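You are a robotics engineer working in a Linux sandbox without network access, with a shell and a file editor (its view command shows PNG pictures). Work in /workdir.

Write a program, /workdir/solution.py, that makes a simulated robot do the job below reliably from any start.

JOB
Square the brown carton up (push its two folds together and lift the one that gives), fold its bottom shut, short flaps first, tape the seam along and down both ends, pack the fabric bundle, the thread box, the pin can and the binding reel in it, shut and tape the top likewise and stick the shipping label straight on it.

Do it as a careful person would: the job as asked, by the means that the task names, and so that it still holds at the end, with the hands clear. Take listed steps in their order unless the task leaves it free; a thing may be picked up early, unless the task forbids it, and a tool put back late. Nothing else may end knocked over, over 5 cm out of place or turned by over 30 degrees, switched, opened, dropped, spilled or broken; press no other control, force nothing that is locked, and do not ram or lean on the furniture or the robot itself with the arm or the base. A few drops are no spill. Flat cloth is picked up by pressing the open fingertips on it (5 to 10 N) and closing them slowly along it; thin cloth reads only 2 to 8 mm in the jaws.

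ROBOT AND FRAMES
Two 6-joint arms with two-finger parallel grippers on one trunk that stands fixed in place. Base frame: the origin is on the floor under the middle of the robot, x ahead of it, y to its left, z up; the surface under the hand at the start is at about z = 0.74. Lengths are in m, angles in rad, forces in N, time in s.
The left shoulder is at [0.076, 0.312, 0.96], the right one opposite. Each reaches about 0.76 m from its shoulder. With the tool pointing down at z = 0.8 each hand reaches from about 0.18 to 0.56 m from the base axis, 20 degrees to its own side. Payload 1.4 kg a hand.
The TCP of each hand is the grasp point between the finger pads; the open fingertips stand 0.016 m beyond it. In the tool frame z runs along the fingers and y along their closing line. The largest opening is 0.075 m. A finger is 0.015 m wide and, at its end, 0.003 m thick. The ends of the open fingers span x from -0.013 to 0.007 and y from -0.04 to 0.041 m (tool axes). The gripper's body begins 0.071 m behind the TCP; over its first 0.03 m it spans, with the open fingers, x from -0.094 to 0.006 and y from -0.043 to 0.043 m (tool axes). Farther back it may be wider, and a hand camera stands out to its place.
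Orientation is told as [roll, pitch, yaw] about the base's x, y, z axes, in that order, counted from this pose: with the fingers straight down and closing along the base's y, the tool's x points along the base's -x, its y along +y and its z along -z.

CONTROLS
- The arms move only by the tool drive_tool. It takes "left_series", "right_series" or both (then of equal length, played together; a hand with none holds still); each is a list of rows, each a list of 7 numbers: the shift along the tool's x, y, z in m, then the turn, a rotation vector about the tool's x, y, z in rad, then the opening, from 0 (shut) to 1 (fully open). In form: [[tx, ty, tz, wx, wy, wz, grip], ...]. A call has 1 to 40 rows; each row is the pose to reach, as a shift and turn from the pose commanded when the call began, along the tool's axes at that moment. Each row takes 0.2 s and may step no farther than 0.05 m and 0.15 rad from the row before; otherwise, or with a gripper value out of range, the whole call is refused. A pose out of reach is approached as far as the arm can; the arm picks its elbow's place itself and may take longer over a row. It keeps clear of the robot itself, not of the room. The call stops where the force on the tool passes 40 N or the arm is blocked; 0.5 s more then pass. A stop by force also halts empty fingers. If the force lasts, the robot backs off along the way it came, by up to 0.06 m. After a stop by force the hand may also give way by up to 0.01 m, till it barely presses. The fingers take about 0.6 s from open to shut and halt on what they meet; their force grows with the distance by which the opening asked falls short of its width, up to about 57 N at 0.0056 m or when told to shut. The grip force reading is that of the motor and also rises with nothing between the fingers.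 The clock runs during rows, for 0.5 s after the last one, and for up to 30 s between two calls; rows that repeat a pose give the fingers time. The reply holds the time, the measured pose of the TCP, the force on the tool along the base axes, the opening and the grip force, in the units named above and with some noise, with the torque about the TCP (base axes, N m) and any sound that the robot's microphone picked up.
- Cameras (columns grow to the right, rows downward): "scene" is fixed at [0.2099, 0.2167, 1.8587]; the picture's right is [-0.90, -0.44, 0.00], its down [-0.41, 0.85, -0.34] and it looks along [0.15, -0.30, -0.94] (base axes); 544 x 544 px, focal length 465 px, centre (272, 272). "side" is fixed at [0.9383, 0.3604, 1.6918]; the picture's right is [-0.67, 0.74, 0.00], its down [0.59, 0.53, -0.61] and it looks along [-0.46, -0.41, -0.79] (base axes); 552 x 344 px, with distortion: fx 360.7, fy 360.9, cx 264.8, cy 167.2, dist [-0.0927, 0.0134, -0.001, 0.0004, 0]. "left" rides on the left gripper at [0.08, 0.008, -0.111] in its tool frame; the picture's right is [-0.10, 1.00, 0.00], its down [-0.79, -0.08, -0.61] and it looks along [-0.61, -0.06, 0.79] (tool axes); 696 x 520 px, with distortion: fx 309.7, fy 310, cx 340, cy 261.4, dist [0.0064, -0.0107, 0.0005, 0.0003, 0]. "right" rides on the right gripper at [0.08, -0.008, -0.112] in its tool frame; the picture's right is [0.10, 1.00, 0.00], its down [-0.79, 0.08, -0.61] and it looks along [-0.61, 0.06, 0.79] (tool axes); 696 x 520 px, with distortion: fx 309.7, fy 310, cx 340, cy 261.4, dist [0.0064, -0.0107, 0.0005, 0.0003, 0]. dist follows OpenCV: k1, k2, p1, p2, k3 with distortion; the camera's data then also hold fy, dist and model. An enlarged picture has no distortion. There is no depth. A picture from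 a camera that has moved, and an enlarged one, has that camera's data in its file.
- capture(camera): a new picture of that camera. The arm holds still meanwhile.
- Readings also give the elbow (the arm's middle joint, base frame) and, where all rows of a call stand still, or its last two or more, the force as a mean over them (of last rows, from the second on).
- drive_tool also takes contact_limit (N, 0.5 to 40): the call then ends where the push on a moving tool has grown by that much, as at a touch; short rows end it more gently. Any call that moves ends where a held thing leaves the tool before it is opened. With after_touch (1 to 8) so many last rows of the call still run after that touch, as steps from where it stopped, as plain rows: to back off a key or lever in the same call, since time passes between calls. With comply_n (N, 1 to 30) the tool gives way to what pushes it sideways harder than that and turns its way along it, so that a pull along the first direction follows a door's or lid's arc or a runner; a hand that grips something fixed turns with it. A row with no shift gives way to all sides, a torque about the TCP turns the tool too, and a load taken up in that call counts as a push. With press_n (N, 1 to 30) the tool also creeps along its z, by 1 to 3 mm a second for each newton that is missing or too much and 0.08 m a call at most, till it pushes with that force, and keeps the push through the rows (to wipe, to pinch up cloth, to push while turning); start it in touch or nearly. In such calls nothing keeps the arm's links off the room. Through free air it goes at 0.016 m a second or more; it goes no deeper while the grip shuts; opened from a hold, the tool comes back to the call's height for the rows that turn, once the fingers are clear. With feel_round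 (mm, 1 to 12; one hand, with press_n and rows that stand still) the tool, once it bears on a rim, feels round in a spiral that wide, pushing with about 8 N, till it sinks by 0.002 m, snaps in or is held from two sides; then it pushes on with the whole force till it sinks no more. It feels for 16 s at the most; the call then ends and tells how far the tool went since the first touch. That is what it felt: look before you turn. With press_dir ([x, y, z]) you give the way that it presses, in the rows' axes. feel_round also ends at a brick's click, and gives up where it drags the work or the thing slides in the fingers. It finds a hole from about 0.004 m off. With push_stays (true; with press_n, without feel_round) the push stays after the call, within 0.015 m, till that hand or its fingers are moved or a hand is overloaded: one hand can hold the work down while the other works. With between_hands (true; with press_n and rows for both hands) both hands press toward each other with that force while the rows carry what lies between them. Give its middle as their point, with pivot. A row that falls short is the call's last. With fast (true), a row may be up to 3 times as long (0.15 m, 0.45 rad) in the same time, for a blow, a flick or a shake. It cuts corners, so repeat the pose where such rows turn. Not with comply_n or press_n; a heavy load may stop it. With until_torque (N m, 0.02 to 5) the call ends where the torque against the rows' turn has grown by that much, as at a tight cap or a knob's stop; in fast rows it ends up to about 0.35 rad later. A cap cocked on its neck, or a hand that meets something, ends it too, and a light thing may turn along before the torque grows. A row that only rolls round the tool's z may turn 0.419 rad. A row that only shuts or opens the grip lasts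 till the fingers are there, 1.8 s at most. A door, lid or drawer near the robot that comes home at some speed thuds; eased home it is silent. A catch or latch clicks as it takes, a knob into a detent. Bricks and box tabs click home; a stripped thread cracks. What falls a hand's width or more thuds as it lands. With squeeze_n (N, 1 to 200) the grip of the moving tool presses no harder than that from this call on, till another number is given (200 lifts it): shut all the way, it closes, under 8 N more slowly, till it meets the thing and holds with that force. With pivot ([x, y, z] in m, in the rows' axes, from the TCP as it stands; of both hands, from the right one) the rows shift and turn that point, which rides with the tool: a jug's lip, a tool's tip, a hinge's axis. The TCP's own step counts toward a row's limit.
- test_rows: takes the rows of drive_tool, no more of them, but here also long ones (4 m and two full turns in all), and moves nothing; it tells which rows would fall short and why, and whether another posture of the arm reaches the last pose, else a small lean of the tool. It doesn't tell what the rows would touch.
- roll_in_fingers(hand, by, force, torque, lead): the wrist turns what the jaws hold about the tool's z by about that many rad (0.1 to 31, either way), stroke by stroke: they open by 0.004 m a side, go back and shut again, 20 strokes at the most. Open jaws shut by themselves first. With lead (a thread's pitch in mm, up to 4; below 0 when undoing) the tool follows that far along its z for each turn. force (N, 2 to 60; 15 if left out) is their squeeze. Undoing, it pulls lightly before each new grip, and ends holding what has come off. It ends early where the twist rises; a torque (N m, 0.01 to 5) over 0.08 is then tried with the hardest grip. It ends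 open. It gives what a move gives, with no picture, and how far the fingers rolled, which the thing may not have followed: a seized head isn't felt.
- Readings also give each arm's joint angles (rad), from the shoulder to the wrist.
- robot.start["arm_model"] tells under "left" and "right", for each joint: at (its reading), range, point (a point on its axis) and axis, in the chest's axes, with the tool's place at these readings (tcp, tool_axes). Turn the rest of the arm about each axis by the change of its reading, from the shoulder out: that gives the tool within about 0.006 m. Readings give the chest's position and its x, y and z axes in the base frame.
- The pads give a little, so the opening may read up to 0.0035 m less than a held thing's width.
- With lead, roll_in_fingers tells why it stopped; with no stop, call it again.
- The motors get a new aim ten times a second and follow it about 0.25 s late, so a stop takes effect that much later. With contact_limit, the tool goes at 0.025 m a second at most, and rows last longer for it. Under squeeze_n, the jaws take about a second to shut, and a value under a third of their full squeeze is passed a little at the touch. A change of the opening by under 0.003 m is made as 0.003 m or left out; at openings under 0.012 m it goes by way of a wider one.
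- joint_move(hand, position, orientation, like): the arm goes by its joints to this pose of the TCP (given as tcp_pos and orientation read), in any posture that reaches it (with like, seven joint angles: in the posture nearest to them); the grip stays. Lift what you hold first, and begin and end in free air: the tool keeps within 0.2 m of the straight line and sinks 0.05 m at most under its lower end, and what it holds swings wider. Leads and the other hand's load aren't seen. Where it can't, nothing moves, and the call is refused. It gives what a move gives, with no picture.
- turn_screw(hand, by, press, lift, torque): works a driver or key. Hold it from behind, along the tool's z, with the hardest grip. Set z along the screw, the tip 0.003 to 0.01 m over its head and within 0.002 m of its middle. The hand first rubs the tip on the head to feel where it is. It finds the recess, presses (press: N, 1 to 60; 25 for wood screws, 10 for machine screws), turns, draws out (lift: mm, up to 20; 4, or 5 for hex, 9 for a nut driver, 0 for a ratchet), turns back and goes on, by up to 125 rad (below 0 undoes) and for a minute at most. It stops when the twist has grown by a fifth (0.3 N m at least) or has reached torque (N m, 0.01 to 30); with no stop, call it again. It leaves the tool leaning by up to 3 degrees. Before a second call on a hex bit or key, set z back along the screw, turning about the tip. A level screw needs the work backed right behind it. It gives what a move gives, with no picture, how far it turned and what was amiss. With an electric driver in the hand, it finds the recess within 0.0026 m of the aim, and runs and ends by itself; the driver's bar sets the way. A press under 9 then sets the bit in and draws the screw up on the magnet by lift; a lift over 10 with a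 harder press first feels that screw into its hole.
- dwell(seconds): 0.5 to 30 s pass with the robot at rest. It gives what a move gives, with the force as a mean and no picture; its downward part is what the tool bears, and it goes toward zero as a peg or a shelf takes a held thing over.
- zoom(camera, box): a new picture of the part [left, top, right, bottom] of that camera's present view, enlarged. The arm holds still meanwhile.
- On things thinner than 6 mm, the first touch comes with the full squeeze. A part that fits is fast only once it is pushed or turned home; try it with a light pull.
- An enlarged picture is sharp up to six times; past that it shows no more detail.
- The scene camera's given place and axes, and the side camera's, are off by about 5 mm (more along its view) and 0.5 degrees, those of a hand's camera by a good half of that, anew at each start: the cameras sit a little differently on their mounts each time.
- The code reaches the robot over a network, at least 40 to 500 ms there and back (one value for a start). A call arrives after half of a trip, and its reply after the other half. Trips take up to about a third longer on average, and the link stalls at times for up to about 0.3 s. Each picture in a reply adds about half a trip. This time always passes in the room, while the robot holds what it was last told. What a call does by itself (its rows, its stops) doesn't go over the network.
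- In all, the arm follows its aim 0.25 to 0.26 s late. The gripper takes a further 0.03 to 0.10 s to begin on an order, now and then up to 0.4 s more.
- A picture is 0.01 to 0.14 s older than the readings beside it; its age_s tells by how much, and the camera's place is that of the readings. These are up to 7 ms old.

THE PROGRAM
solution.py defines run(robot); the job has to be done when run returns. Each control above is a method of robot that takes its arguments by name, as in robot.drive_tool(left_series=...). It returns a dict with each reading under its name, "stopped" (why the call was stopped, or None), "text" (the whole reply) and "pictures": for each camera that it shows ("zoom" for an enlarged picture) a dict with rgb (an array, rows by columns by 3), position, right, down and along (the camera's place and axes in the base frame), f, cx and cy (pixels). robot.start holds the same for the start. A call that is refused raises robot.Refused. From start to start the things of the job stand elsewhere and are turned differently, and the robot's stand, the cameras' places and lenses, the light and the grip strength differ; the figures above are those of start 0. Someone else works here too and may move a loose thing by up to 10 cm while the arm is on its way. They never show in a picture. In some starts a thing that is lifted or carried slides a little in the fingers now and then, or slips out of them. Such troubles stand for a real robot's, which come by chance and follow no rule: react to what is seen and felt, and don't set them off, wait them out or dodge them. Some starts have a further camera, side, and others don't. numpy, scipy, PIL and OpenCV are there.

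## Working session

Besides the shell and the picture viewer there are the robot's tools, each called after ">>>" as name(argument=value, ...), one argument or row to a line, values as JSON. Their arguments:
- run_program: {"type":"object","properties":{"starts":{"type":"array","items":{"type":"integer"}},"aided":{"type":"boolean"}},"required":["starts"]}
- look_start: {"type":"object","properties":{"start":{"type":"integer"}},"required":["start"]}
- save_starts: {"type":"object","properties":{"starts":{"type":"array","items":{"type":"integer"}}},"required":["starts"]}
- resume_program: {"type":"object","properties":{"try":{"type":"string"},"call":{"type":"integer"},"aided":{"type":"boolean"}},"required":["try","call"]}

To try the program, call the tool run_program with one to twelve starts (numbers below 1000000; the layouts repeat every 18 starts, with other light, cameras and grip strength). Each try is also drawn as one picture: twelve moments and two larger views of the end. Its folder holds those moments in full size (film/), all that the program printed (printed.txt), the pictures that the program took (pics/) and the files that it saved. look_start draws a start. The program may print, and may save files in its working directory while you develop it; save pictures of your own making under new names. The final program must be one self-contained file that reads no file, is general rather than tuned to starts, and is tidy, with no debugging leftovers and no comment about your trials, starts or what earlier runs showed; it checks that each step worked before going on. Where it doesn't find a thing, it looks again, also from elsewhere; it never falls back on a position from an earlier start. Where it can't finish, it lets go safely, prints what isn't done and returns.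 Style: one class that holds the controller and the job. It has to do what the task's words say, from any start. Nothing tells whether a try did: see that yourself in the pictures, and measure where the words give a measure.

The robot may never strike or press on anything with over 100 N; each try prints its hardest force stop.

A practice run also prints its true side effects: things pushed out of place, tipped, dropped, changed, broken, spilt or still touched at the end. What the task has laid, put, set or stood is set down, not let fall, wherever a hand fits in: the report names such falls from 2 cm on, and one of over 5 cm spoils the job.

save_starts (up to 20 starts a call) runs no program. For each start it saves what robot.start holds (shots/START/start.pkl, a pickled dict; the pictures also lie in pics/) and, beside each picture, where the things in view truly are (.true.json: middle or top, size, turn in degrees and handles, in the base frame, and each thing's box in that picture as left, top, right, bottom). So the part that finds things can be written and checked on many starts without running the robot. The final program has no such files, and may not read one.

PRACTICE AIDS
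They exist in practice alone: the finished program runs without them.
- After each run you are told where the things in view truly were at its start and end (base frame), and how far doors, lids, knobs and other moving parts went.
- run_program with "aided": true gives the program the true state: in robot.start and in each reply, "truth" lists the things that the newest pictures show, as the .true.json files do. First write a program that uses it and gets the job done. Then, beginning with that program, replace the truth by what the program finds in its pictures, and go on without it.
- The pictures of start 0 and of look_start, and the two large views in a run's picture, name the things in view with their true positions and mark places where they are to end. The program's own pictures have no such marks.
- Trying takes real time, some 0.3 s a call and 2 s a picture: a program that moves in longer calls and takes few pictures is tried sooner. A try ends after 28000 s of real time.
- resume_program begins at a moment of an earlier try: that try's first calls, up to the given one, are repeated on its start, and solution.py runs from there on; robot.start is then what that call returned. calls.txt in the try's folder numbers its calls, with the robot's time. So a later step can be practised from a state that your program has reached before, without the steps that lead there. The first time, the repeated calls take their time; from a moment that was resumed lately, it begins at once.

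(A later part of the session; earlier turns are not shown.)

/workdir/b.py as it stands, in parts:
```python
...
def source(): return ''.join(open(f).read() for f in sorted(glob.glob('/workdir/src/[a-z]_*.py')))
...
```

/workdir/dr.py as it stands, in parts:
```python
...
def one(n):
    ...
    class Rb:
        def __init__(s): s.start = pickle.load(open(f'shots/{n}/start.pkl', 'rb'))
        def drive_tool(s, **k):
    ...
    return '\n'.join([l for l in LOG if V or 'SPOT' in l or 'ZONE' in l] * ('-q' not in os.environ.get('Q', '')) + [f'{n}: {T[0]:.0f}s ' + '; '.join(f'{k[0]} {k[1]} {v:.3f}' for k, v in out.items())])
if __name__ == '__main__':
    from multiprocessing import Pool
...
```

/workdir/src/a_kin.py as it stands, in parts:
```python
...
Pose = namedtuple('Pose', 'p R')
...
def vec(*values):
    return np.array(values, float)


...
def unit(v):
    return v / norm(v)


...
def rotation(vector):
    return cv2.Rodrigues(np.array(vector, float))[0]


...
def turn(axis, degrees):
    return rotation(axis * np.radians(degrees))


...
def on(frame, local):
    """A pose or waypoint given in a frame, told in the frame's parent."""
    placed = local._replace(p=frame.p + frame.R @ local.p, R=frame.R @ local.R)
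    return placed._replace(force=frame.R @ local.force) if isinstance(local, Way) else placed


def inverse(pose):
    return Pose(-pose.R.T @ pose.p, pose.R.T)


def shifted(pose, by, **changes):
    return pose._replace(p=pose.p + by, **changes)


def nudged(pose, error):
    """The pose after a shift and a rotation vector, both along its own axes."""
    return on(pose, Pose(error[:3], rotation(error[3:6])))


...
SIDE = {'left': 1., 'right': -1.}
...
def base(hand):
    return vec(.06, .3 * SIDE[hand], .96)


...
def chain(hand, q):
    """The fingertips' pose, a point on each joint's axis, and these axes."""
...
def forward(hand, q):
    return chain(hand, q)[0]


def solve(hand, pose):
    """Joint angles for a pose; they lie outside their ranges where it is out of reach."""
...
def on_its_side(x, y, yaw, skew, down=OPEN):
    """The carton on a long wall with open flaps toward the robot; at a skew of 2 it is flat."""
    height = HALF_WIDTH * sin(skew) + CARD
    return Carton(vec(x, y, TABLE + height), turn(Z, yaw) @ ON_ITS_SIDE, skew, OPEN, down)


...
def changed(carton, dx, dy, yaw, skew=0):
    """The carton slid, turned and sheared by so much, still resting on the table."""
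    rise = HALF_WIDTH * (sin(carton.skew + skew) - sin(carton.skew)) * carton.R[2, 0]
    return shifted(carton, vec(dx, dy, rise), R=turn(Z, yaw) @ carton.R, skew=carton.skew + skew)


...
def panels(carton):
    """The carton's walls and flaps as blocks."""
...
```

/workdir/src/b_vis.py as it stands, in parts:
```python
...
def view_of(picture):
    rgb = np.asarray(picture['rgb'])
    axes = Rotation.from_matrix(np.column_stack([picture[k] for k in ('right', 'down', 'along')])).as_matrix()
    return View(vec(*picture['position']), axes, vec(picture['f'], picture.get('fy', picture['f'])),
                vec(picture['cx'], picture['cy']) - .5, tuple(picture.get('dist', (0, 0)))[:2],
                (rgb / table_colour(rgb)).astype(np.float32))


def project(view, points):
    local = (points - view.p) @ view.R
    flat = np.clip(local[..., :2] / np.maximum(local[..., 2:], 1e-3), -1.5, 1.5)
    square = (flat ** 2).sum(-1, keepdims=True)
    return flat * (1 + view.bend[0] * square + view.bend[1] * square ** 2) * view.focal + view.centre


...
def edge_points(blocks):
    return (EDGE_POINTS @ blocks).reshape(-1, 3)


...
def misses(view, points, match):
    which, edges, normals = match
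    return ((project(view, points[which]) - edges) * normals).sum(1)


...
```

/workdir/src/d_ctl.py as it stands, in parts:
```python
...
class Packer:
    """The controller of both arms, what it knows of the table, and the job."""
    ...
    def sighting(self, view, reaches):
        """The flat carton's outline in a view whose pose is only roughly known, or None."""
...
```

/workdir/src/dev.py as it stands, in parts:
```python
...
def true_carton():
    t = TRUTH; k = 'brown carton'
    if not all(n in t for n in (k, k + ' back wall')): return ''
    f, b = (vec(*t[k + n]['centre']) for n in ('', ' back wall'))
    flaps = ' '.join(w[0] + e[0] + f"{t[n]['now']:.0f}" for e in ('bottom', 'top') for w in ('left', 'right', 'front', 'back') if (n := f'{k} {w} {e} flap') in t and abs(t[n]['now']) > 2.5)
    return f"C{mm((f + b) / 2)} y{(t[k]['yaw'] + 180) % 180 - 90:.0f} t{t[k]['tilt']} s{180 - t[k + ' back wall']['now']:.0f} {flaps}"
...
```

```bash
cd /workdir; ls runs/061_start3/pics | grep json | tr '\n' ' '; cat runs/061_start3/pics/$(ls runs/061_start3/pics | grep left.json | sed -n 2p); cat cal2.py | head -40
```

```text
000_left.json 000_right.json 000_scene.json 000_side.json 004_zoom.json 005_zoom.json 007_zoom.json 008_zoom.json 009_zoom.json 010_left.json 013_left.json 015_left.json 018_left.json 020_left.json 023_left.json 025_left.json 028_left.json 030_left.json 033_right.json 036_right.json 038_right.json 040_right.json 043_right.json 045_right.json 048_right.json 050_right.json 052_right.json 055_zoom.json 056_zoom.json 058_zoom.json 059_zoom.json 060_zoom.json 061_zoom.json 062_zoom.json {"position": [0.1324, 0.476, 1.1177], "right": [-0.8623, 0.5064, -0.0004], "down": [0.4018, 0.6847, 0.608], "along": [0.3082, 0.5242, -0.7939], "f": 309.7, "cx": 340.0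, "cy": 261.4, "fy": 310.0, "dist": [0.0064, -0.0107, 0.0005, 0.0003, 0], "model": "radial", "age_s": 0.084}import pickle
from lib0 import *
from scipy.optimize import least_squares
res=pickle.load(open('v/calres.pkl','rb'))
CP=np.array([.08,0,-.111])
def tg(h,q):
    def U(q):
        p,R,(sh,el,w4,w)=fk(h,q,True); return 9.81*(1.4*(sh[2]+el[2])/2+1.0*(el[2]+w4[2])/2+.45*w[2]*.8+.45*w4[2]*.2+.35*w[2]+.6*(w+R[:,2]*.07)[2])
    return -np.array([(U(q+d*1e-4)-U(q))/1e-4 for d in np.eye(6)])
D={k:[(q[0],tg(k[1],q[0]),np.sign(q[1]-q[0]),dp,dr) for q,dp,dr,r,n in v] for k,v in res.items()}
def one(h,d,x,cs):
    o=[]
    for q,t,sg,dp,dr in d:
        p,R=fk(h,q); p1,R1=fk(h,q+x[:6]+np.r_[0,cs[0],cs[0],cs[1],cs[1],cs[1]]*t+cs[2]*sg*[1,0,0,0,1,1])
        o+=[(p1+R1@(CP+x[6:9])-p-R@CP-dp-np.cross(dr,R@CP))/.002,(rv(R1@R.T)+R@x[9:12]-dr)/.005]
    return np.concatenate(o)
PR=np.r_[.015,.015,.015,.04,.04,.05,[.003]*3,[.005]*3]
for free in (0,1):
    f=lambda x:np.concatenate([np.r_[one(k[1],d,x[3+12*i:15+12*i],x[:3]*free),x[3+12*i:15+12*i]/PR] for i,(k,d) in enumerate(D.items())])
    x=least_squares(f,np.zeros(75),x_scale=.01).x; print('cs',x[:3],'cost',(f(x)**2).sum())
    for i,(k,d) in enumerate(D.items()):
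        y=x[3+12*i:15+12*i]; r=one(k[1],d,y,x[:3]*free).reshape(-1,6)
        print(k,np.degrees(y[:6]).round(1),(y[6:9]*1e3).round(),np.degrees(y[9:]).round(1),'rms',(r[:,:3].std()*2).round(1),(r[:,3:].std()*.286).round(2))
```

```bash
cd /workdir; cat > tc.py <<'E'
import sys,pickle,json,glob,b,os
exec(b.source()); np.set_printoptions(precision=1,suppress=True,linewidth=200)
def load(f): return {**json.load(open(f)),'rgb':cv2.imread(f[:-4]+'png')[...,::-1]}
def data(run,n):
    c=f'/tmp/tc{run}_{n}.pkl'
    class Rb: start=pickle.load(open(f'shots/{n}/start.pkl','rb'))
    P=Packer(Rb); T={x['name']:x for f in glob.glob(f'shots/{n}/pics/*.true.json') for x in json.load(open(f))['things']}
    t=T['brown carton']; yaw=t['yaw']+90; true=on_its_side(*(vec(*t['centre'])+turn(Z,t['yaw'])@X*.078)[:2],yaw,2)
    if run==60: pics=[(a[0],a[1]) for a in pickle.load(open(f'runs/060_start{n}/cal.pkl','rb'))]; scene=view_of(pics[0][1]); pics=pics[3:]
    else:
        fs=sorted(glob.glob(f'runs/{run:03d}_start{n}/pics/*.json')); fs=[f for f in fs if 'true' not in f]
        pics=[(h,load(f)) for h in SIDE for f in [f for f in fs if h in f][-8:]]; scene=view_of(load([f for f in fs if 'zoom' in f][-6]))
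    P.carton=true; P.edge=(0,0)
    S=[(h,solve(h,on(Pose(*view_of(p)[:2]),inverse(P.mount[h]))),view_of(p)) for h,p in pics]
    if os.path.exists(c): M=pickle.load(open(c,'rb'))
    else: M=[P.sighting(s[2],(36,24,14,7,3,3)) for s in S]+[P.sighting(scene,(24,12,6,3,3))]; pickle.dump(M,open(c,'wb'))
    return P,T,true,[(*s,m) for s,m in zip(S,M) if m],scene,M[-1]
def fit(P,true,S,scene,sm,cs=(.1,.1,20),w=4,armsd=(.7,1.2,1.2,2,1.7,3),extra=0):
    lens=vec(.003,.003,.005,.005,.005,.005); arm=np.r_[np.radians(armsd),lens]; spread=np.r_[cs,lens*2,arm,arm,[.02*extra+1e-9]*2,1.*extra+1e-9]; part={'left':slice(9,21),'right':slice(21,33)}
    def errors(x):
        pts=edge_points(panels(changed(true,*x[:3]))); px=[misses(scene._replace(**nudged(Pose(scene.p,scene.R),x[3:9])._asdict()),pts,sm)]
        for h,q,v,m in S:
            o,e=np.split(x[part[h]],2); px.append(misses(v._replace(focal=v.focal*(1+x[33+(h=='right')]),**nudged(on(forward(h,q+o),P.mount[h]),e)._asdict()),pts,m)+x[35])
        return np.r_[np.concatenate(px)/w,x/spread]
    r=least_squares(errors,np.zeros(36),x_scale=spread,max_nfev=20); x=r.x
    print('  carton',x[:3]*(1e3,1e3,1),'scene',x[3:6]*1e3,np.degrees(x[6:9]),'px %.2f'%(r.fun[:-36].std()*w),'prior %.0f'%(r.fun[-36:]**2).sum(),'f',x[33:]*(100,100,1))
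    for h in SIDE: print('     ',h[0],np.degrees(x[part[h]][:6]),x[part[h]][6:9]*1e3,np.degrees(x[part[h]][9:]),end='')
    print(); return x
if __name__=='__main__':
  for run,n in ((61,0),(61,3),(60,3),(60,7)):
    P,T,true,S,scene,sm=data(run,n); print(run,n,len(S),P.robot.start['chest position'],P.robot.start['chest axes'][0])
    fit(P,true,S,scene,sm,(.0005,.0005,.3)); fit(P,true,S,scene,sm); fit(P,true,S,scene,sm,extra=1)
E
OMP_NUM_THREADS=1 python3 tc.py
```

```text
61 0 16 [-0.0001, -0.0001, 0.9598] [1.0, 0.0003, 0.0]
  carton [-0.7  1.9  1.1] scene [-3.2  1.8  5.8] [-0.3 -0.5 -0.9] px 1.11 prior 52 f [ 0. -0. -0.]
      l [-0.3 -0.2  0.4  1.9  2.   0.9] [-2.8 -3.5 12.7] [-0.2  0.3  0.3]      r [ 0.1  0.   0.2 -0.9 -0.7 -0.6] [1.5 4.4 0.5] [ 0.  -0.  -0.1]
  carton [-2.3 10.1  2.1] scene [-2.6  3.6  3.3] [-0.5 -0.7 -1.8] px 0.78 prior 30 f [ 0. -0. -0.]
      l [-0.9  0.5 -0.1  2.6  2.   1.5] [-2.5 -1.8  7.6] [-0.4  0.3  0.3]      r [ 1.  -0.4  0.5 -1.2 -0.7 -0.8] [1.7 3.3 3.5] [ 0.1 -0.  -0.1]
  carton [-2.7 10.   2. ] scene [-2.5  3.6  3.2] [-0.5 -0.7 -1.8] px 0.78 prior 29 f [ 0.7  0.  -0.4]
      l [-0.9  0.6 -0.1  2.7  1.9  1.5] [-2.5 -1.7  6.4] [-0.3  0.3  0.3]      r [ 1.  -0.3  0.4 -1.2 -0.7 -0.7] [1.8 3.2 3.7] [ 0.1 -0.  -0.1]
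61 3 16 [0.0, 0.0001, 0.9599] [1.0, -0.0005, 0.0]
  carton [-2.9 -0.2 -0.1] scene [-1.3 -1.4  4.2] [-0.  -0.3 -0.3] px 1.11 prior 50 f [0. 0. 0.]
      l [-0.  -0.2  0.6  1.3  1.5 -2.5] [ 0.2  1.3 10.8] [-0.4  0.1  0.1]      r [-0.5 -1.4  1.7  0.1 -0.4 -0.1] [ 0.9 -2.6  3.7] [ 0.1 -0.2 -0.2]
  carton [-8.  -0.1 -0.3] scene [-0.6 -0.2  3.2] [-0.2 -0.2 -0.1] px 0.91 prior 13 f [ 0. -0.  0.]
      l [ 0.4 -0.1  0.5  1.7  1.6 -2.2] [0.2 2.1 8.1] [-0.5  0.1  0.1]      r [-0.4 -1.   1.5  0.6 -0.4  0.4] [ 0.9 -0.8  0.7] [ 0.1 -0.2 -0.2]
  carton [-8.  -0.4 -0.3] scene [-0.6 -0.3  3.3] [-0.2 -0.2 -0.1] px 0.91 prior 13 f [ 0.2 -0.3  0.1]
      l [ 0.4 -0.2  0.5  1.7  1.6 -2.2] [0.2 2.  7.5] [-0.5  0.1  0.1]      r [-0.4 -1.   1.6  0.6 -0.4  0.4] [ 0.9 -0.8  1.1] [ 0.  -0.2 -0.2]
60 3 20 [0.0, 0.0001, 0.9599] [1.0, -0.0005, 0.0]
  carton [-1.5 -0.1 -0. ] scene [-1.6 -1.8  4.9] [-0.  -0.3 -0.4] px 0.81 prior 30 f [ 0. -0.  0.]
      l [ 0.  -0.8  1.6  0.6  1.7 -2.2] [ 1.4  5.2 12.2] [-0.1  0.3  0.2]      r [-0.5 -1.2  1.3  0.4 -0.4 -0.3] [-0.5  0.9  4.7] [ 0.1 -0.3 -0.2]
  carton [-7.4  1.  -0.3] scene [-1.  -0.2  3.6] [-0.2 -0.2 -0.1] px 0.68 prior 18 f [ 0. -0. -0.]
      l [ 0.4 -0.7  1.6  1.1  1.7 -2. ] [1.1 4.  9.2] [-0.4  0.3  0.2]      r [-0.2 -0.9  1.5  0.5 -0.5  0.4] [0.4 0.3 0.7] [-0.3 -0.2 -0.2]
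  carton [-7.4  1.  -0.3] scene [-1.  -0.2  3.6] [-0.2 -0.2 -0.1] px 0.67 prior 17 f [ 0.9 -0.3 -0.2]
      l [ 0.4 -0.8  1.6  1.1  1.7 -2. ] [1.1 3.9 7.3] [-0.4  0.3  0.2]      r [-0.2 -0.9  1.5  0.5 -0.5  0.4] [0.5 0.7 2. ] [-0.2 -0.2 -0.2]
60 7 20 [0.0001, 0.0, 0.96] [1.0, 0.0, 0.0]
  carton [-1.9  0.2 -0.4] scene [ 4.6 -1.7  6.8] [ 0.3 -0.1 -0.2] px 1.09 prior 32 f [0. 0. 0.]
      l [ 0.1 -0.7  1.1  0.6  0.6 -2.6] [-1.8  5.4 10. ] [ 0.2 -0.   0.1]      r [-0.5  0.1  0.4  1.6  0.6 -3.4] [0.1 1.5 1.2] [-0.  -0.2 -0.2]
  carton [-12.5   1.   -0.1] scene [ 1.7 -0.5  5. ] [ 0.2 -0.4 -0.4] px 0.88 prior 15 f [-0.  0.  0.]
      l [ 0.5 -0.5  1.9  0.7  0.7 -1.9] [-2.6  3.9  3.9] [-0.2 -0.2 -0. ]      r [ 0.4  0.3  0.4  2.2  0.6 -2.8] [ 1.   0.9 -3.3] [-0.3 -0.2 -0.2]
  carton [-12.6   2.   -0. ] scene [ 1.7 -0.8  5.4] [ 0.2 -0.4 -0.5] px 0.86 prior 18 f [-1.   0.5  0.4]
      l [ 0.3 -0.5  2.   0.6  0.7 -1.9] [-2.6  4.2  5.5] [-0.2 -0.2 -0. ]      r [ 0.5  0.2  0.5  2.1  0.6 -2.7] [ 1.2  0.4 -4.8] [-0.3 -0.2 -0.2]
```

```bash
cd /workdir; cat > tc2.py <<'E'
from tc import *
def fw(h,q,y):
    pose,pts,ax=chain(h,q+y[:6])
    if abs(y[20:]).max()>0:
        g=np.array([sum(np.cross(c-pts[j],-Z*m)@ax[j] for k,c,m in ((1,(pts[1]+pts[2])/2,14),(2,(pts[2]+pts[3])/2,10),(3,pts[4],4.5),(5,pose.p+pose.R@vec(-.03,0,-.12),9)) if k>=j) for j in range(6)])
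        pose,pts,ax=chain(h,q+y[:6]+g*np.r_[0,y[20],y[20],y[21],y[21],y[21]])
    p=pose.p+y[12:15]+unit(pts[2]-pts[1])*y[17]+unit(pts[3]-pts[2])*y[18]+unit(pts[4]-pts[3])*y[19]
    Rb=rotation([y[15],y[16],0]); return Pose(base(h)+Rb@(p-base(h)),Rb@pose.R)
def fit2(P,true,S,h,b,t,l,g):
    sp=np.r_[np.radians((.7,1.2,1.2,2,1.7,3)),.003,.003,.005,.005,.005,.005,[b]*3,[t]*2,[l]*3,g*.002,g*.02]+1e-9; pts=edge_points(panels(true))
    f=lambda y:np.r_[np.concatenate([misses(v._replace(**nudged(on(fw(h,q,y),P.mount[h]),y[6:12])._asdict()),pts,m) for k,q,v,m in S if k==h])/3,y/sp]
    r=least_squares(f,np.zeros(22),x_scale=sp,max_nfev=20); y=r.x
    print('  ',h[0],'px %.2f pr %.0f'%(r.fun[:-22].std()*3,(r.fun[-22:]**2).sum()),np.degrees(y[:6]),y[6:9]*1e3,*[a for a,u in ((y[12:15]*1e3,b),(np.degrees(y[15:17]),t),(y[17:20]*1e3,l),(y[20:]*1e3,g)) if u])
for run,n in ((61,0),(60,3),(60,7)):
    P,T,true,S,scene,sm=data(run,n); print(run,n)
    for h in SIDE:
        for a in ((0,0,0,0),(.005,0,0,0),(0,0,.005,0),(.005,.01,.005,1)): fit2(P,true,S,h,*a)
E
OMP_NUM_THREADS=1 python3 tc2.py
```

```text
61 0
   l px 1.61 pr 22 [-0.2 -0.2  0.5  1.7  2.1  0. ] [-3.9 -5.2 13.5]
   l px 0.69 pr 21 [ 0.9 -0.1 -0.2  3.1  2.   1.2] [-2.8 -1.9  7.7] [11.5  1.5 -5. ]
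   l px 0.83 pr 27 [-0.1  0.  -0.2  3.   2.   0.3] [-3.7 -6.2 11.9] [2.8 5.  1. ]
   l px 0.67 pr 19 [ 0.5 -0.  -0.3  3.   2.1  0.8] [-3.  -1.5  7. ] [ 9.8  0.6 -3.9] [-0.5 -0.3] [-1.1  1.4  1.2] [0.7 4.8]
   r px 1.21 pr 3 [-0.1  0.1  0.1 -0.8 -0.7  0.2] [0.4 4.7 0.1]
   r px 0.81 pr 9 [-1.1 -0.   0.5 -1.4 -0.7 -0.8] [1.6 3.  3.5] [-8.   4.3  2.3]
   r px 0.95 pr 5 [-0.1  0.1  0.3 -1.4 -0.7  0.1] [-0.1  5.   1.3] [-2.6 -2.9 -1.4]
   r px 0.72 pr 10 [-0.7 -0.6  0.5 -1.4 -0.6 -0.4] [1.5 4.9 0.6] [-5.5  4.7  0.2] [ 0.1 -0.7] [-1.   1.6  0.5] [1.6 1.5]
60 3
   l px 0.74 pr 16 [-0.1 -0.8  1.6  0.5  1.6 -2.3] [ 1.3  5.5 13. ]
   l px 0.62 pr 16 [-0.2 -0.4  1.7  0.7  1.7 -2.2] [1.1 3.5 9.4] [ 2.2 -5.   3.4]
   l px 0.65 pr 16 [ 0.  -0.6  1.4  1.1  1.7 -2.1] [ 1.   2.8 12.1] [ 2.5  2.4 -0.8]
   l px 0.58 pr 16 [ 0.3  0.4  1.7  0.5  1.6 -1.7] [1.1 3.3 8.9] [ 3.8 -2.3  4.4] [ 0.2 -0.7] [ 0.1  0.5 -0.8] [-0.2 -2.2]
   r px 1.02 pr 8 [-0.5 -1.4  1.4  0.3 -0.4 -0.4] [-0.3  1.1  6. ]
   r px 0.72 pr 6 [-0.3 -1.   1.5  0.6 -0.5 -0. ] [-0.2  0.5  0.8] [ 7.  -0.3 -0.4]
   r px 0.70 pr 7 [-0.6 -0.8  1.2  0.7 -0.4 -0.3] [-0.8 -1.6  6. ] [ 3.1  4.4 -3.4]
   r px 0.68 pr 5 [-0.2 -0.1  1.   0.8 -0.4  0.1] [-0.2 -0.8  3.9] [ 2.1 -2.  -0.1] [ 0.2 -0.7] [ 1.7  2.9 -0.9] [0.1 6.8]
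60 7
   l px 1.30 pr 13 [ 0.  -0.8  1.1  0.5  0.6 -2.2] [-2.5  6.1 11.1]
   l px 0.80 pr 14 [-0.2 -0.8  1.8  0.9  0.8 -2.4] [-2.1  4.2  3.6] [11.5 -5.7 -2.2]
   l px 0.76 pr 16 [ 0.2 -0.5  1.4  1.1  0.7 -2. ] [-3.   0.  13.6] [ 6.9  7.3 -3.3]
   l px 0.70 pr 12 [-0.3  0.2  1.5  1.   0.8 -2.5] [-2.4  2.5  8.5] [ 4.9 -4.1  2.3] [-0.5 -0.6] [ 1.8  4.1 -0.2] [-0.   8.4]
   r px 1.09 pr 5 [-0.7  0.1  0.5  1.5  0.5 -4. ] [-0.6  1.4  2.1]
   r px 0.93 pr 12 [-0.3  0.8  0.6  1.8  0.6 -3.5] [ 0.4 -0.9 -3.4] [7.3 4.5 5.9]
   r px 0.93 pr 9 [-0.6  0.4 -0.   2.3  0.4 -3.9] [ 0.  -0.6  1.4] [-0.8  5.6 -4.7]
   r px 0.79 pr 15 [ 0.2 -0.1  0.8  1.9  0.3 -2.9] [-0.   0.8 -4.5] [10.   0.2  3.8] [ 0. -1.] [-4.3  6.7 -1.2] [ 1.4 -5.7]
```

```bash
cd /workdir; cat > tc3.py <<'E'
from tc import *
def fit3(P,true,S,sh,b,c,k):
    arm=np.r_[np.radians((.7,1.2,1.2,2,1.7,3)),.003,.003,.005,.005,.005,.005,[b]*3,.02*k,.05*k,8*k,8*k]; sp=np.r_[arm,arm,.02*sh,.02*sh,.005*sh,.0005+c,.0005+c,.3+c*200]+1e-9; p0=edge_points(panels(true))
    def f(x):
        pts=true.p+((p0-true.p)@true.R*(1,1+x[39],1+x[38]))@(turn(Z,x[43])@true.R).T+(x[41],x[42],x[40]); o=[]
        for h,q,v,m in S:
            y=x[19*(h=='right'):]; o.append(misses(v._replace(focal=v.focal*(1+y[15]),bend=(v.bend[0]+y[16],v.bend[1]),centre=v.centre+y[17:19],**nudged(on(shifted(forward(h,q+y[:6]),y[12:15]),P.mount[h]),y[6:12])._asdict()),pts,m))
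        return np.r_[np.concatenate(o)/3,x/sp]
    r=least_squares(f,np.zeros(44),x_scale=sp,max_nfev=20); x=r.x
    print('  px %.2f pr %.0f'%(r.fun[:-44].std()*3,(r.fun[-44:]**2).sum()),'shape',x[38:41]*(244,360,1e3),'c',x[41:]*(1e3,1e3,1),*[a for y in (x,x[19:]) for a,u in ((y[6:9]*1e3,1),(y[12:15]*1e3,b),(y[15:19]*(100,100,1,1),k)) if u])
for run,n in ((61,0),(60,3),(60,7),(60,9)):
    P,T,true,S,scene,sm=data(run,n); print(run,n)
    for a in ((1,0,0,0),(1,0,.02,0),(1,0,0,1),(1,.005,0,0)): fit3(P,true,S,*a)
E
OMP_NUM_THREADS=1 python3 tc3.py
```

```text
61 0
  px 1.06 pr 79 shape [1.  2.2 2.2] c [-0.8  3.   1.4] [-3.1 -2.6 10.4] [ 2.1  5.4 -0.5]
  px 0.78 pr 19 shape [1.3 2.6 0.9] c [-2.2 10.8  2.3] [-2.8 -1.2  5.1] [2.1 4.2 2.1]
  px 1.03 pr 72 shape [3.2 5.1 2.2] c [-0.9  2.9  1.2] [-3.7 -1.5  6.5] [ 0.   0.6 -2.7  0.1] [ 1.9  4.8 -0.3] [-1.3  0.4 -2.4 -2.5]
  px 0.74 pr 24 shape [1.6 2.7 1.1] c [-0.  -0.   0.5] [-2.9 -1.1  5.3] [ 9.4 -0.8 -4.1] [1.6 3.8 1.4] [-6.   0.8  3. ]
60 3
  px 0.80 pr 35 shape [ 2.3  3.4 -3.7] c [-2.  -0.1 -0.1] [1.1 4.6 8.8] [-0.3  0.6  1.4]
  px 0.68 pr 20 shape [ 0.8  1.1 -1.3] c [-7.2  0.7 -0.4] [0.9 3.6 8.5] [ 0.7  0.  -0.2]
  px 0.78 pr 35 shape [ 2.6  3.5 -3.2] c [-1.9 -0.2 -0.1] [1.  3.8 6.8] [ 1.  -0.6 -0.1 -0.9] [-0.6  0.7  2.3] [-0.5  0.2 -1.9  0.5]
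  px 0.68 pr 22 shape [ 1.2  1.3 -1.2] c [-0.1  0.  -0.1] [1.2 3.5 8.3] [ 2.  -4.6  2.4] [-0.2  0.3 -0.7] [ 6.7  0.6 -1.2]
60 7
  px 1.05 pr 46 shape [ 2.5  1.7 -5. ] c [-2.6  0.4 -0.2] [-2.1  5.5  8.1] [ 0.7  0.4 -1.1]
  px 0.87 pr 17 shape [ 1.3 -0.2 -0.6] c [-12.9   2.7   0.6] [-3.2  4.   3.4] [ 1.   0.5 -3. ]
  px 1.00 pr 50 shape [ 1.7  1.  -2.9] c [-2.5  0.5 -0.2] [-2.6  5.2 10.5] [-0.4 -0.6 -1.3 -2.1] [ 1.5 -1.3  2.6] [ 0.7 -4.5  1.  -2.6]
  px 0.82 pr 29 shape [ 0.5 -1.5 -1.5] c [-0.2 -0.   0. ] [-2.2  4.3  4.5] [11.8 -5.6 -3. ] [ 0.5 -0.9 -2.1] [4.1 5.8 4.5]
60 9
  px 0.91 pr 32 shape [0.2 0.1 0.2] c [-0.8 -0.5 -0.6] [-1.5  5.5 -3.2] [-2.4  7.9  6.2]
  px 0.89 pr 20 shape [-0.5 -0.7  1.3] c [-2.9 -3.  -1.3] [-1.   5.6 -2.6] [-0.7  7.4  5. ]
  px 0.88 pr 32 shape [-1.2 -1.6 -0.1] c [-0.7 -0.4 -0.6] [-1.7  5.3 -1.5] [ 0.4 -1.  -1.   1.8] [-3.   7.7  6.4] [ 0.9 -1.  -2.7  2.7]
  px 0.86 pr 31 shape [-1.2 -2.4  1.6] c [ 0.   0.  -0.4] [-0.5  5.  -1. ] [-2.9 -5.2  2.9] [-2.   7.1  5.7] [ 2.8  4.  -4.4]
```

```bash
cd /workdir; cat > tc4.py <<'E'
from tc import *
tiles=[]
for n in (9,3,7):
    P,T,true,S,scene,sm=data(60,n)
    for h in SIDE:
        V=[s[2] for s in S if s[0]==h]; im=np.percentile([v.image[...,0] for v in V],80,axis=0); v=V[0]._replace(**P.mount[h]._asdict()); row=[]
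        for y in (-1,1):
            u=project(v,vec(.007,y*.0375,0)); M=np.array([[1/6,0,u[0]-20],[0,1/6,u[1]-15]]); t=cv2.warpAffine(im,M,(240,240),flags=cv2.INTER_CUBIC|cv2.WARP_INVERSE_MAP)
            t=cv2.cvtColor(np.clip(t*230,0,255).astype(np.uint8),cv2.COLOR_GRAY2BGR); cv2.drawMarker(t,(120,90),(0,0,255),0,14); cv2.putText(t,f'{n}{h[0]}',(5,20),0,.6,(255,0,0)); row.append(t)
        tiles.append(np.hstack(row))
cv2.imwrite('v/a.png',np.vstack([np.hstack(tiles[i:i+2]) for i in (0,2,4)]))
E
python3 tc4.py
```

```text
(no output)
```

View /workdir/v/a.png

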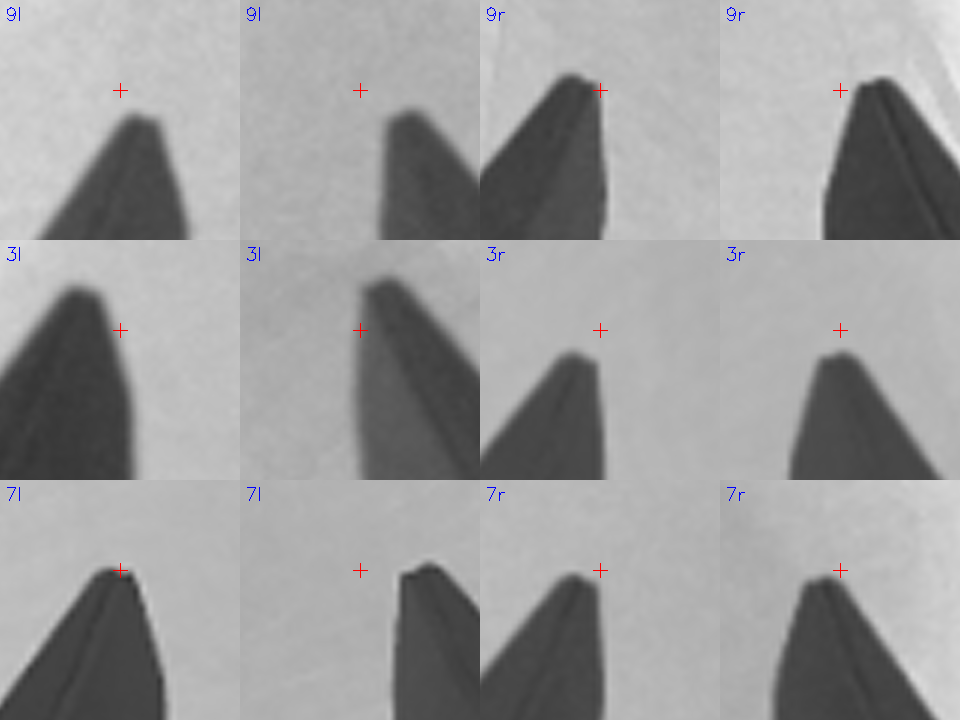

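```bash
cd /workdir; cat > tc3.py <<'E'
from tc import *
TIPS=np.array([(.007,y,.001) for y in (-.039,.039)])
def apexes(views,expected):
    light=np.percentile([v.image[...,0] for v in views],85,axis=0); out=[]
    for c,r in expected.round().astype(int)-16:
        w=light[r:r+33,c:c+33]; dark=np.argwhere(w<(w.min()+w[0].mean())/2); out.append(dark[dark[:,0]<=dark[0,0]+1].mean(0)[::-1]+(c,r-1))
    return np.array(out)
def fit3(P,true,S,tl,b,sh):
    arm=np.r_[np.radians((.7,1.2,1.2,2,1.7,3)),.002,.002,.004,.005,.005,.005,[b]*3,[tl]*3]; sp=np.r_[arm,arm,.02*sh,.02*sh,.005*sh,.0005,.0005,.3]+1e-9; p0=edge_points(panels(true))
    v0={h:[s[2] for s in S if s[0]==h] for h in SIDE}; A={h:apexes(v0[h],project(v0[h][0]._replace(**P.mount[h]._asdict()),TIPS)) for h in SIDE}
    def f(x):
        pts=true.p+((p0-true.p)@true.R*(1,1+x[37],1+x[36]))@(turn(Z,x[41])@true.R).T+(x[39],x[40],x[38]); o=[]
        for h,q,v,m in S:
            y=x[18*(h=='right'):]; o.append(misses(v._replace(**nudged(on(shifted(forward(h,q+y[:6]),y[12:15]),shifted(P.mount[h],y[15:18])),y[6:12])._asdict()),pts,m))
        t=[(project(v0[h][0]._replace(**nudged(P.mount[h],x[18*(h=='right'):][6:12])._asdict()),TIPS)-A[h]).ravel() for h in SIDE]
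        return np.r_[np.concatenate(o)/3,t[0],t[1],x/sp]
    r=least_squares(f,np.zeros(42),x_scale=sp,max_nfev=20); x=r.x
    print('  px %.2f pr %.0f tips %.1f'%(r.fun[:-50].std()*3,(r.fun[-42:]**2).sum(),r.fun[-50:-42].std()),x[36:39]*(244,360,1e3),*[a for y in (x,x[18:]) for a,u in ((y[6:9]*1e3,1),(y[12:15]*1e3,b),(y[15:18]*1e3,tl)) if u])
for run,n in ((60,3),(60,7),(60,9)):
    P,T,true,S,scene,sm=data(run,n); print(run,n)
    for a in ((0,.005,0),(.005,.005,0),(0,.005,1)): fit3(P,true,S,*a)
E
OMP_NUM_THREADS=1 python3 tc3.py
```

```text
60 3
  px 0.74 pr 48 tips 1.6 [ 0.  0. -0.] [-1.   0.1  7.1] [ 7.3 -6.8  3.9] [ 1.6 -3.2  1.7] [ 9.2 -3.9  1.1]
  px 0.68 pr 23 tips 0.3 [ 0. -0. -0.] [-0.5  1.3  4.8] [ 2.3 -4.4  3.4] [-5.   1.3  2.3] [ 1.6 -2.7 -1.7] [ 6.7  0.2 -0.4] [-4.3 -1.4 -0.1]
  px 0.72 pr 38 tips 0.7 [ 4.4  5.5 -2.2] [-1.   0.9  4.9] [ 4.7 -3.6  2.4] [ 2.  -2.8 -2.6] [ 7.7 -3.2 -0.2]
60 7
  px 0.94 pr 46 tips 1.5 [ 0. -0. -0.] [-1.  -2.1  5.7] [13.5 -3.2 -0.1] [ 2.4 -1.8 -3.5] [9.4 3.8 7. ]
  px 0.86 pr 30 tips 0.3 [ 0. -0. -0.] [-1.8 -1.5  5.1] [11.3 -5.  -2.1] [-3.8 -0.7 -4.7] [ 2.2 -1.7 -3.4] [6.8 4.9 5.8] [-0.8 -1.9 -0.7]
  px 0.92 pr 40 tips 1.5 [ 2.7  1.6 -2.4] [-1.1 -1.6  4.3] [12.9 -3.6 -1.5] [ 2.7 -1.6 -4.1] [6.4 3.3 3.9]
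60 9
  px 1.17 pr 36 tips 2.1 [ 0. -0. -0.] [-2.5 -2.7  1.3] [ 0.9 -1.4  8.6] [-0.5 -0.4  6.6] [ 5.7  4.6 -0.5]
  px 0.86 pr 29 tips 0.2 [ 0. -0.  0.] [-2.8 -2.4 -0.3] [-2.5 -4.   0.8] [-4.9  1.7 -7. ] [-0.7  0.2  4.2] [ 3.2  2.6 -5.7] [-5.9 -0.8 -4.8]
  px 1.17 pr 30 tips 1.7 [ 3.6  4.1 -4.6] [-2.7 -2.1 -1.6] [-0.2 -1.3  5.9] [-0.5  0.   3.9] [ 4.   3.9 -1.2]
```

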